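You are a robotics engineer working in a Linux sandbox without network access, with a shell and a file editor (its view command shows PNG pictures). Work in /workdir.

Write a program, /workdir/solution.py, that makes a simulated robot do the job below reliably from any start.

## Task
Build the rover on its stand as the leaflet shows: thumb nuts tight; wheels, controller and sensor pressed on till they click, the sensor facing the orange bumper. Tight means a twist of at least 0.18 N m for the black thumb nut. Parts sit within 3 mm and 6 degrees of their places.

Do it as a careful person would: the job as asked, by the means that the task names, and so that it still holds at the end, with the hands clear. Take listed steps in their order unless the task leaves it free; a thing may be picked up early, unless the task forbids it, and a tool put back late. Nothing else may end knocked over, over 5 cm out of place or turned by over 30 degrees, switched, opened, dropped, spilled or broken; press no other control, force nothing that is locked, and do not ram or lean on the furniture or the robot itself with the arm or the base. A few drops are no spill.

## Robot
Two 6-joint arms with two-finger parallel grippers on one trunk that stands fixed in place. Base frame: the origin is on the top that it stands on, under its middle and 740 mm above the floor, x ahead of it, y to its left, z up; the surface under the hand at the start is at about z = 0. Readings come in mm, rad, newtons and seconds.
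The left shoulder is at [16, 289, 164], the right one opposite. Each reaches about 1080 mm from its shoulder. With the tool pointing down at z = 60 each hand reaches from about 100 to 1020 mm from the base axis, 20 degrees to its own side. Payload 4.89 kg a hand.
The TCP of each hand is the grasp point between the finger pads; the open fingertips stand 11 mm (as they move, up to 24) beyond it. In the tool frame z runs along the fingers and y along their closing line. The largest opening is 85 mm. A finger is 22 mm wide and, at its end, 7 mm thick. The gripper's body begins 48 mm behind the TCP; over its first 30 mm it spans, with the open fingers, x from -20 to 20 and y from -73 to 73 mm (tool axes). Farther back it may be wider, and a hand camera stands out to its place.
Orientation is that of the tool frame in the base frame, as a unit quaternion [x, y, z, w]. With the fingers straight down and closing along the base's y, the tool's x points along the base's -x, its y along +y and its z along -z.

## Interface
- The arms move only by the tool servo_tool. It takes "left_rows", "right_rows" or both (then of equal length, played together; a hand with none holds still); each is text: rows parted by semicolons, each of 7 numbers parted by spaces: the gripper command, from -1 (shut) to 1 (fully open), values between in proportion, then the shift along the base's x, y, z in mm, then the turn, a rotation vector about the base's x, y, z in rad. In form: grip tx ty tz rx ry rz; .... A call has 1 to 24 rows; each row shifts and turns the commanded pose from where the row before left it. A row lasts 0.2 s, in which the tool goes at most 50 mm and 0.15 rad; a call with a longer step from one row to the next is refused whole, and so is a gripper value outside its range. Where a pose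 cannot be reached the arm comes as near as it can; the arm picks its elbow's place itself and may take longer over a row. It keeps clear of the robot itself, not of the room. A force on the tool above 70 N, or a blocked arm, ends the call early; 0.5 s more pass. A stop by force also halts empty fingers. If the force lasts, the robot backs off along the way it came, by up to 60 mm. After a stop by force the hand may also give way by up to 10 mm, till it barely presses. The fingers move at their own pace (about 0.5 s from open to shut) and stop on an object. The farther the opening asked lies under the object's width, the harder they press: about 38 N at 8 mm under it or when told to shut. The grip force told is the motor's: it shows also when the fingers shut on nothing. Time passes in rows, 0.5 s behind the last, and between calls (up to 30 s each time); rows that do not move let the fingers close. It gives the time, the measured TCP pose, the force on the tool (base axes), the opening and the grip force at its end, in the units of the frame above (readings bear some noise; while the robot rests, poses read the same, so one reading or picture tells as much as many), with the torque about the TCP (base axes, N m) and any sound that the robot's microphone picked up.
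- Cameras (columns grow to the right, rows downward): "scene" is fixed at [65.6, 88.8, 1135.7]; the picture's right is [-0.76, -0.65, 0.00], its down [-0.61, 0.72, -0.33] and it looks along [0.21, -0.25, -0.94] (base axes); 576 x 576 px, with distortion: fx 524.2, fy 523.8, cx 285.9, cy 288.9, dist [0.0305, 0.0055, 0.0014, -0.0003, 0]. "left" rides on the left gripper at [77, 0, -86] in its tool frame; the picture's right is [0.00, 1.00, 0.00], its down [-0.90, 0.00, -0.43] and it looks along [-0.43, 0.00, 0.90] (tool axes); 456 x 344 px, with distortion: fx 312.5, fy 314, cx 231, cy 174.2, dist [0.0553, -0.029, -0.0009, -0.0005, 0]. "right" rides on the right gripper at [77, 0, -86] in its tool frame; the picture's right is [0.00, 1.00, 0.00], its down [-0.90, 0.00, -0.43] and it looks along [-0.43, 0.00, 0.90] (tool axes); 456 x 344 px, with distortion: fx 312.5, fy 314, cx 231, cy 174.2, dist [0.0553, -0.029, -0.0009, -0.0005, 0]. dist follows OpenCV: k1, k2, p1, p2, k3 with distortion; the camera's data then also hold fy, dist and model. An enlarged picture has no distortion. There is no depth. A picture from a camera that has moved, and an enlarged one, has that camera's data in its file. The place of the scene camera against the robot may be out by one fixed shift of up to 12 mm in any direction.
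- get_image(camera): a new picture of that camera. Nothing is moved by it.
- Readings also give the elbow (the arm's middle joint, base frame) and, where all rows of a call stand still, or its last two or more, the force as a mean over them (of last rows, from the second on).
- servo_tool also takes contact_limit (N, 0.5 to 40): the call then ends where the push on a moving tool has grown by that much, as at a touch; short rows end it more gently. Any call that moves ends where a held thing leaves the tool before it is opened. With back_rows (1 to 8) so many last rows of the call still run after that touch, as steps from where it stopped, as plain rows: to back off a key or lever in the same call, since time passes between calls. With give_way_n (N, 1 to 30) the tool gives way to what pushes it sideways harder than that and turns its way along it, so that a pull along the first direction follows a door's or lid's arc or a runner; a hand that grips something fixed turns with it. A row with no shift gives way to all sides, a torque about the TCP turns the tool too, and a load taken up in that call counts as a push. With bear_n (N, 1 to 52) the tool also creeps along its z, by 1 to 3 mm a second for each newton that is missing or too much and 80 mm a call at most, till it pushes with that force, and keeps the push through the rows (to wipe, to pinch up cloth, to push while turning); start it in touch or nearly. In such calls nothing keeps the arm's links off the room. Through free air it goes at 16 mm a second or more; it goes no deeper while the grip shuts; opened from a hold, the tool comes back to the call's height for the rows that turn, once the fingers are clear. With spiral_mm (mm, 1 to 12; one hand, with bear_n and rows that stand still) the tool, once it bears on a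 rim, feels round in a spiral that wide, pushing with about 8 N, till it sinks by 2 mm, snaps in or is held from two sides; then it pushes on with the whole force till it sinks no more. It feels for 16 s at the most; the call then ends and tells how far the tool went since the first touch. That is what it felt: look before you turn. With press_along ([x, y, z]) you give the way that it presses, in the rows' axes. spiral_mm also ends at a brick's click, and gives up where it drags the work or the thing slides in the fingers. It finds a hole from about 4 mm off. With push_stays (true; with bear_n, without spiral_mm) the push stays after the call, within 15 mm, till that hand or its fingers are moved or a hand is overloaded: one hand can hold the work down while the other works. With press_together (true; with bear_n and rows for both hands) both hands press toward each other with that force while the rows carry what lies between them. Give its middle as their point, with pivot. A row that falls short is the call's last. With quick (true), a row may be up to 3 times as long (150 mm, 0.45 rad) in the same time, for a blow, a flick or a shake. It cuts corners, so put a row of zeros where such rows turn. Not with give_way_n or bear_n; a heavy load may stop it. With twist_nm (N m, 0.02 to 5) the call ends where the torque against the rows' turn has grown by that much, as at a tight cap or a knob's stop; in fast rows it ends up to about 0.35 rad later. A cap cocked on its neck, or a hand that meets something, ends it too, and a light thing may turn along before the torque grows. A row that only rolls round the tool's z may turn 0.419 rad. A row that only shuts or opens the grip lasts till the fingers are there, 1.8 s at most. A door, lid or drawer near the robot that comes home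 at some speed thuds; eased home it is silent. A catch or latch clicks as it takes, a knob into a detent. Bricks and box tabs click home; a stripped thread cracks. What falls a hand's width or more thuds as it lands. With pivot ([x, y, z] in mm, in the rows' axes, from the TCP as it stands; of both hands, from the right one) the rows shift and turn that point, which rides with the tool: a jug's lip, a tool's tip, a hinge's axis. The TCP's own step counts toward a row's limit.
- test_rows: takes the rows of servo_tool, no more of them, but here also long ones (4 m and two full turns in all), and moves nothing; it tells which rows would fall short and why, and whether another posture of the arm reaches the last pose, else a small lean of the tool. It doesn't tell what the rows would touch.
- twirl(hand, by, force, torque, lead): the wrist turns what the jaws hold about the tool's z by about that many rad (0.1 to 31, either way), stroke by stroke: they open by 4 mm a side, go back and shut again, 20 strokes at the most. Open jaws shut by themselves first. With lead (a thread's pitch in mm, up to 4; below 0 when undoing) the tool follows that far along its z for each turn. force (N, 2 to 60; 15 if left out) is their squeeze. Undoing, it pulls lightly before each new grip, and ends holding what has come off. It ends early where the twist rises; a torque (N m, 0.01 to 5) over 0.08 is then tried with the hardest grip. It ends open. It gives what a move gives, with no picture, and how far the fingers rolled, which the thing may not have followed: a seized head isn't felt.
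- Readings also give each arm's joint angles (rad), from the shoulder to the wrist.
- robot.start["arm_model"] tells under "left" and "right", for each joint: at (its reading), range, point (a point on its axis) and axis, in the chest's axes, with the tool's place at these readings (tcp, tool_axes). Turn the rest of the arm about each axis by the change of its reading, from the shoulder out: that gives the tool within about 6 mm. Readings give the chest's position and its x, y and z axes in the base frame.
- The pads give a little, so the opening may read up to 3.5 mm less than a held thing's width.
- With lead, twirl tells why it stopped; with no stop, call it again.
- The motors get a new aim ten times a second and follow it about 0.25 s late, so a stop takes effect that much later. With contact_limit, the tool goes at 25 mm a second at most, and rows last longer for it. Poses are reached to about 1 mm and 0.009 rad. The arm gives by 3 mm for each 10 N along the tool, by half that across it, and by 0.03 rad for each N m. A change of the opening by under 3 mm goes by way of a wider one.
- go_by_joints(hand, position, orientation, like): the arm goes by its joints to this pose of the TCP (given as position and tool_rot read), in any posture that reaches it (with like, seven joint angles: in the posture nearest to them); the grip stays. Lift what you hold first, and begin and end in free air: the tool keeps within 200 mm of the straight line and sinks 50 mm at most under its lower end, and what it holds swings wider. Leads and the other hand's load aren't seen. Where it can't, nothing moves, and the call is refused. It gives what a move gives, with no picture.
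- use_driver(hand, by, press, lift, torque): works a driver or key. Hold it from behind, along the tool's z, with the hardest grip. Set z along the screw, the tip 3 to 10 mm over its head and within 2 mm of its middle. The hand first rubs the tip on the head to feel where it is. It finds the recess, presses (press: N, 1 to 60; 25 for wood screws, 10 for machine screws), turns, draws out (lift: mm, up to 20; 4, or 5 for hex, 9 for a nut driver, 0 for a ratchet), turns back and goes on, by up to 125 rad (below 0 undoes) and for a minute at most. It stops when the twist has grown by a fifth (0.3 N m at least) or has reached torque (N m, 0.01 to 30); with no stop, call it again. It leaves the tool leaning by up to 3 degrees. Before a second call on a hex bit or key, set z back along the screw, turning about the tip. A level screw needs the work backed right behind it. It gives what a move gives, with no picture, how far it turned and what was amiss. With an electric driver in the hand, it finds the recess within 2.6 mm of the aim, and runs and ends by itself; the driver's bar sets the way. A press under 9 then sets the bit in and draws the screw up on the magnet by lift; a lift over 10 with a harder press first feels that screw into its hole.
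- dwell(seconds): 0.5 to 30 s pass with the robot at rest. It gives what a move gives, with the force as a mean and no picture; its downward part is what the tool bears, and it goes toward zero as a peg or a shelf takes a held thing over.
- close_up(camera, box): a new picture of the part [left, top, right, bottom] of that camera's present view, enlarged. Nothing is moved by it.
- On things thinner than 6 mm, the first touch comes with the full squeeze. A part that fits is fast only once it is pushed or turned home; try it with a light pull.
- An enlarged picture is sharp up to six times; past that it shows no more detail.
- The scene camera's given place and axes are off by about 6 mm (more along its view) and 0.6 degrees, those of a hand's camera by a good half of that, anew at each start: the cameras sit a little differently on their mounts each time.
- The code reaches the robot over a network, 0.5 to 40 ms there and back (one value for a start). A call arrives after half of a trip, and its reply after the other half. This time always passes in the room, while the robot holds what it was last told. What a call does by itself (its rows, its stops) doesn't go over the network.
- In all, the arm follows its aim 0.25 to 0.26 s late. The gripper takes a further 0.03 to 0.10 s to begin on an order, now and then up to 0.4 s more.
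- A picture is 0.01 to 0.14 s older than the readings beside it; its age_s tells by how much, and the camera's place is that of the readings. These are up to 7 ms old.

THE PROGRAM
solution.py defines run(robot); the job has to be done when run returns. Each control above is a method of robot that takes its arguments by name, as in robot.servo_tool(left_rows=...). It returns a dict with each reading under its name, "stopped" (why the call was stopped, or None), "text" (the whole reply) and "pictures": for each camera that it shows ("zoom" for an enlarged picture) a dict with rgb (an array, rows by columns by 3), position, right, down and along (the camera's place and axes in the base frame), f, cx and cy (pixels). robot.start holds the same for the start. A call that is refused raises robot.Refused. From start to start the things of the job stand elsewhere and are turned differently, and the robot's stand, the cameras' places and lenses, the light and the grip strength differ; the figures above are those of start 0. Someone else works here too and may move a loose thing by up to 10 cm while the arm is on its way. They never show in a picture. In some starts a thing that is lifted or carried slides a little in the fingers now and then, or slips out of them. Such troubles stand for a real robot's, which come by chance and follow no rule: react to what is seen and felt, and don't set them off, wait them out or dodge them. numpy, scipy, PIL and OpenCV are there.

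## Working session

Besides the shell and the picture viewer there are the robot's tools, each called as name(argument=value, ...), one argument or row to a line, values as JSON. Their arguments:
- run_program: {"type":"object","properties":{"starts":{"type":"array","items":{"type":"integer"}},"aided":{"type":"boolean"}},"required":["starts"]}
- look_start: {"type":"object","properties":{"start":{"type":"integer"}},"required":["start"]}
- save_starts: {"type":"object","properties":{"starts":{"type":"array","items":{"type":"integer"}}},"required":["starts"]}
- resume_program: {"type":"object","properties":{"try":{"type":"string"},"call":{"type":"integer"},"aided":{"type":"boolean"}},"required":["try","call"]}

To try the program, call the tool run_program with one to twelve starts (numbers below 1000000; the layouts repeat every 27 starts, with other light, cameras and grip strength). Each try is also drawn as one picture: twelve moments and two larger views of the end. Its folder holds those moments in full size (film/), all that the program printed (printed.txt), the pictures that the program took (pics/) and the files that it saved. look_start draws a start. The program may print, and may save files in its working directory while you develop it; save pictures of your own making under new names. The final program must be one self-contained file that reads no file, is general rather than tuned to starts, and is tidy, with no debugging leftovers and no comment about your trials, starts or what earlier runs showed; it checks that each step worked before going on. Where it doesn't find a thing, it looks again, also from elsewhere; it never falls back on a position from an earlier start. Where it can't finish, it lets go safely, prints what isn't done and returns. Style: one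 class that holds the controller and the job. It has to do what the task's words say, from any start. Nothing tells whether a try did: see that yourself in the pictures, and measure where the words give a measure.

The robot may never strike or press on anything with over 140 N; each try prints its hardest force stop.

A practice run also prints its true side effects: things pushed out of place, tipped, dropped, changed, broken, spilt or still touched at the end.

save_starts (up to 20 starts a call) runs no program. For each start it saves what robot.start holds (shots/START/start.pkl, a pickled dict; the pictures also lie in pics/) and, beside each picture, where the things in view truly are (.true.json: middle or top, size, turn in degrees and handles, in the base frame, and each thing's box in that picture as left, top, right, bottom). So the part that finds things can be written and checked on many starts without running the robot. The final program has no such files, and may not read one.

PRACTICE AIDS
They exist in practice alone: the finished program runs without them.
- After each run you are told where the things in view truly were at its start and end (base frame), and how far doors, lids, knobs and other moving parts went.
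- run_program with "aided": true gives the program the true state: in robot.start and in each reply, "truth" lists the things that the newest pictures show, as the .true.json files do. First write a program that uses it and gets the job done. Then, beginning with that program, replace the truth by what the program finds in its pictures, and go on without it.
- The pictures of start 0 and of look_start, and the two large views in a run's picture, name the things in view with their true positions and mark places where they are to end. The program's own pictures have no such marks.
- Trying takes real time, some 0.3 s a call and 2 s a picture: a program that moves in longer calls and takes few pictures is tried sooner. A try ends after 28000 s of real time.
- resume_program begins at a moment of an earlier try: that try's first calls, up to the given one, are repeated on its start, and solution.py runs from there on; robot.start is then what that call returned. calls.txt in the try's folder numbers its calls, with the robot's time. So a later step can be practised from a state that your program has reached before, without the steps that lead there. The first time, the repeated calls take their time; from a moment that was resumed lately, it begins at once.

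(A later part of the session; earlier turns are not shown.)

View /workdir/tmp/ends.png

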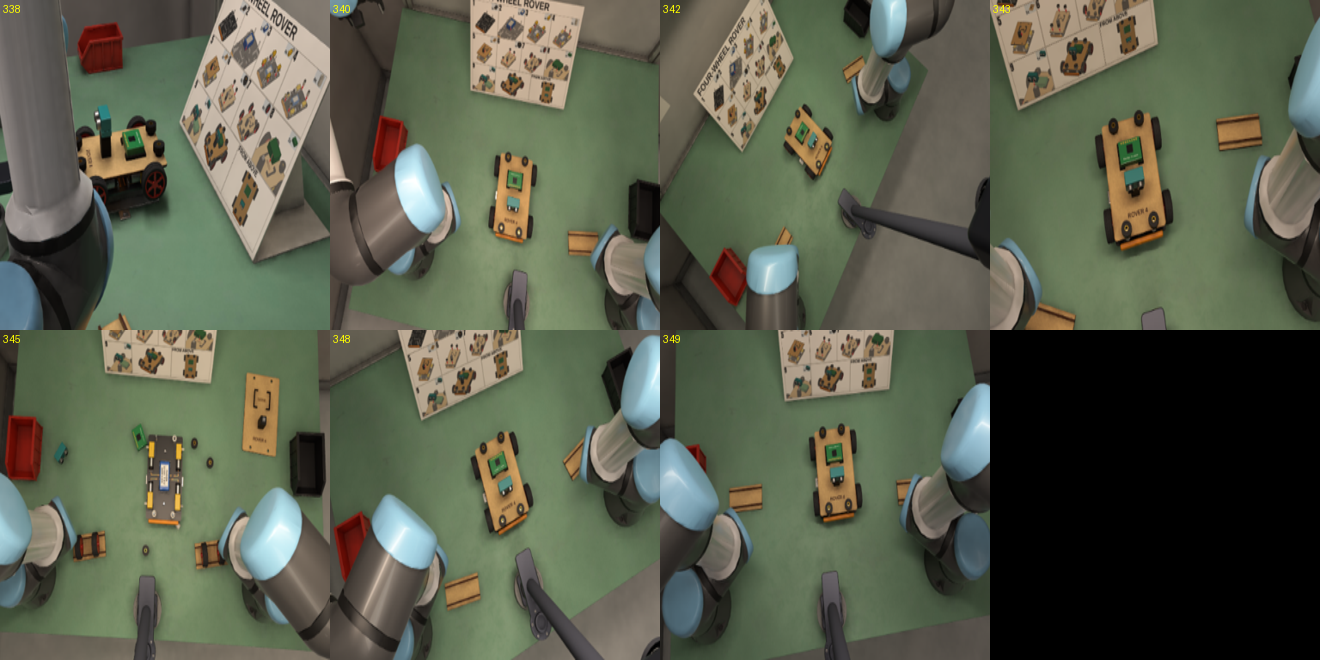

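View /workdir/tmp/ev.png

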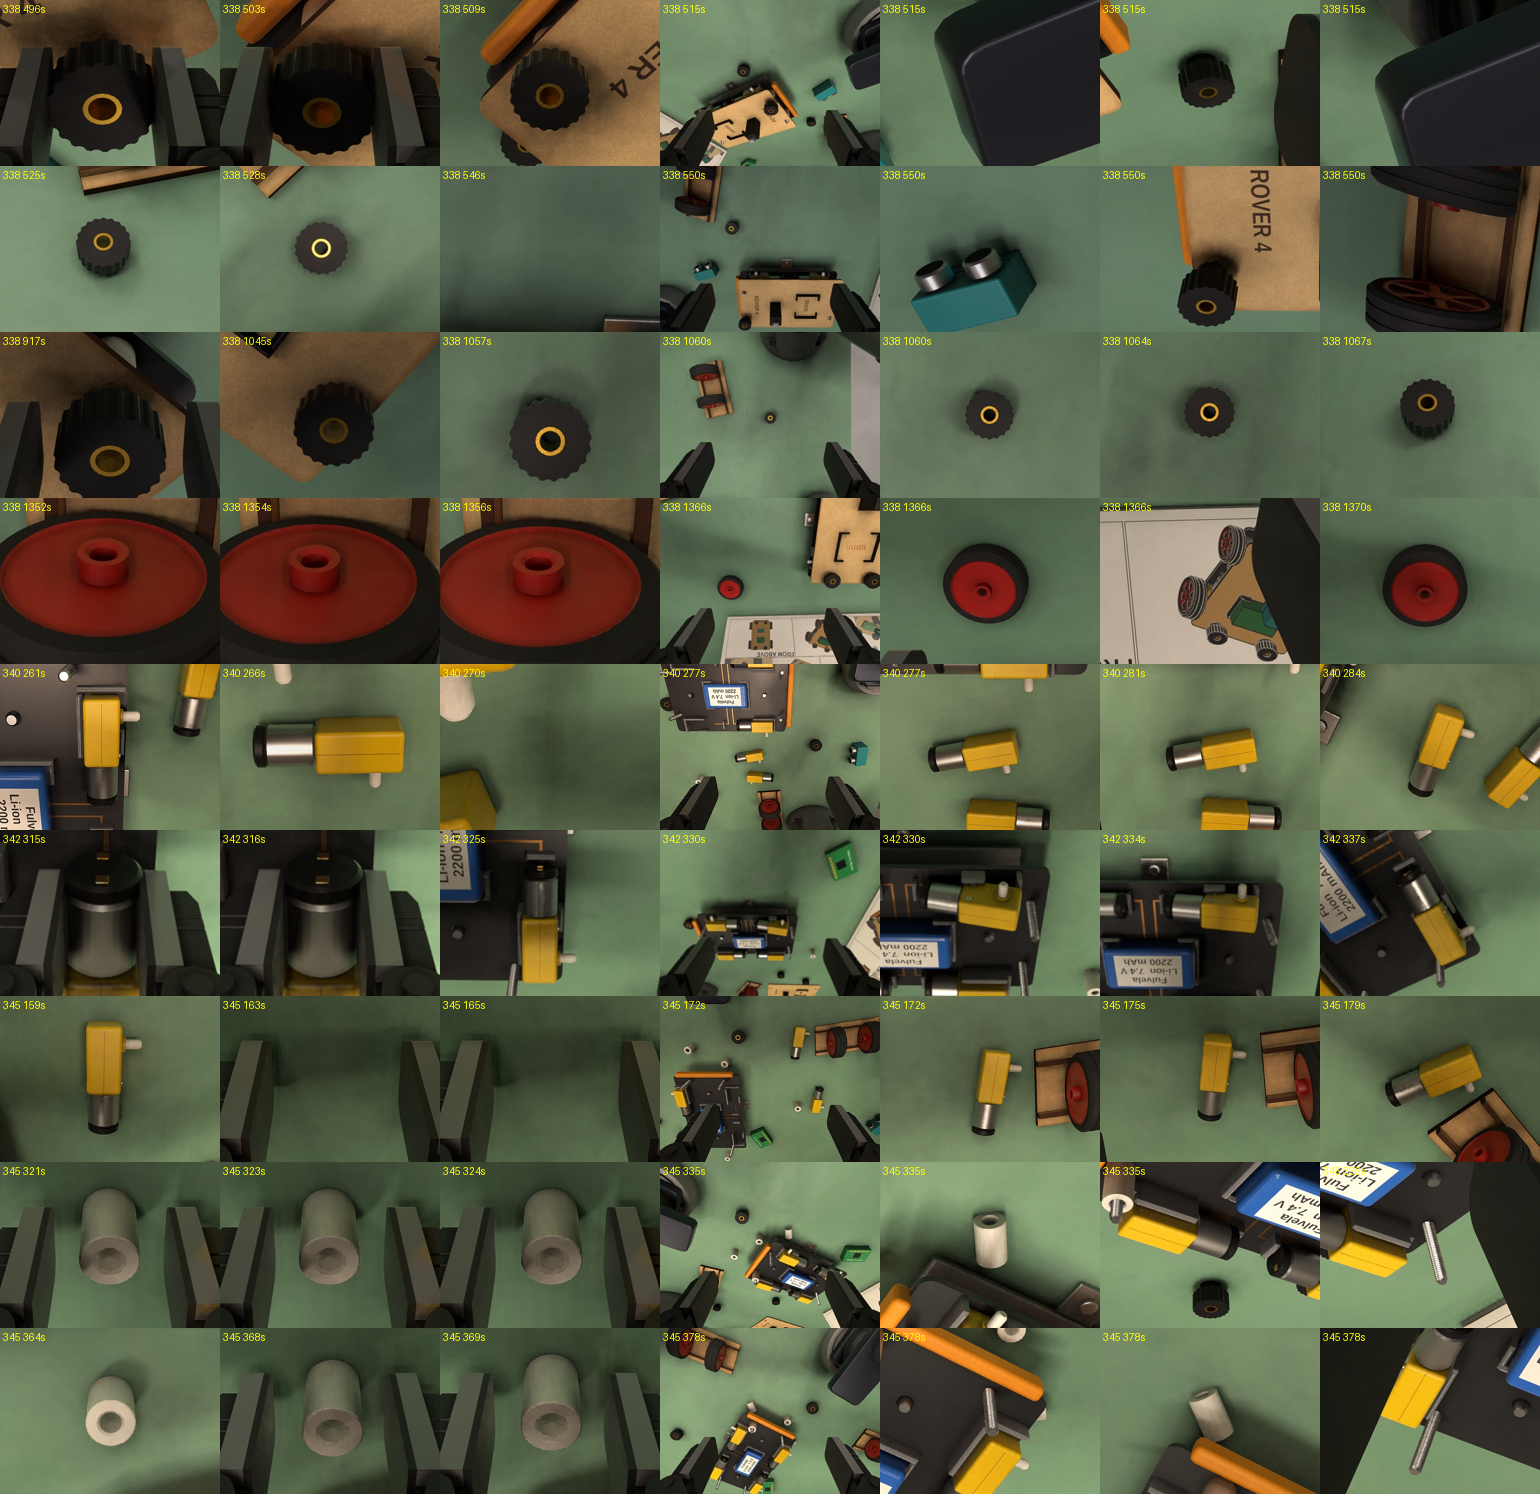

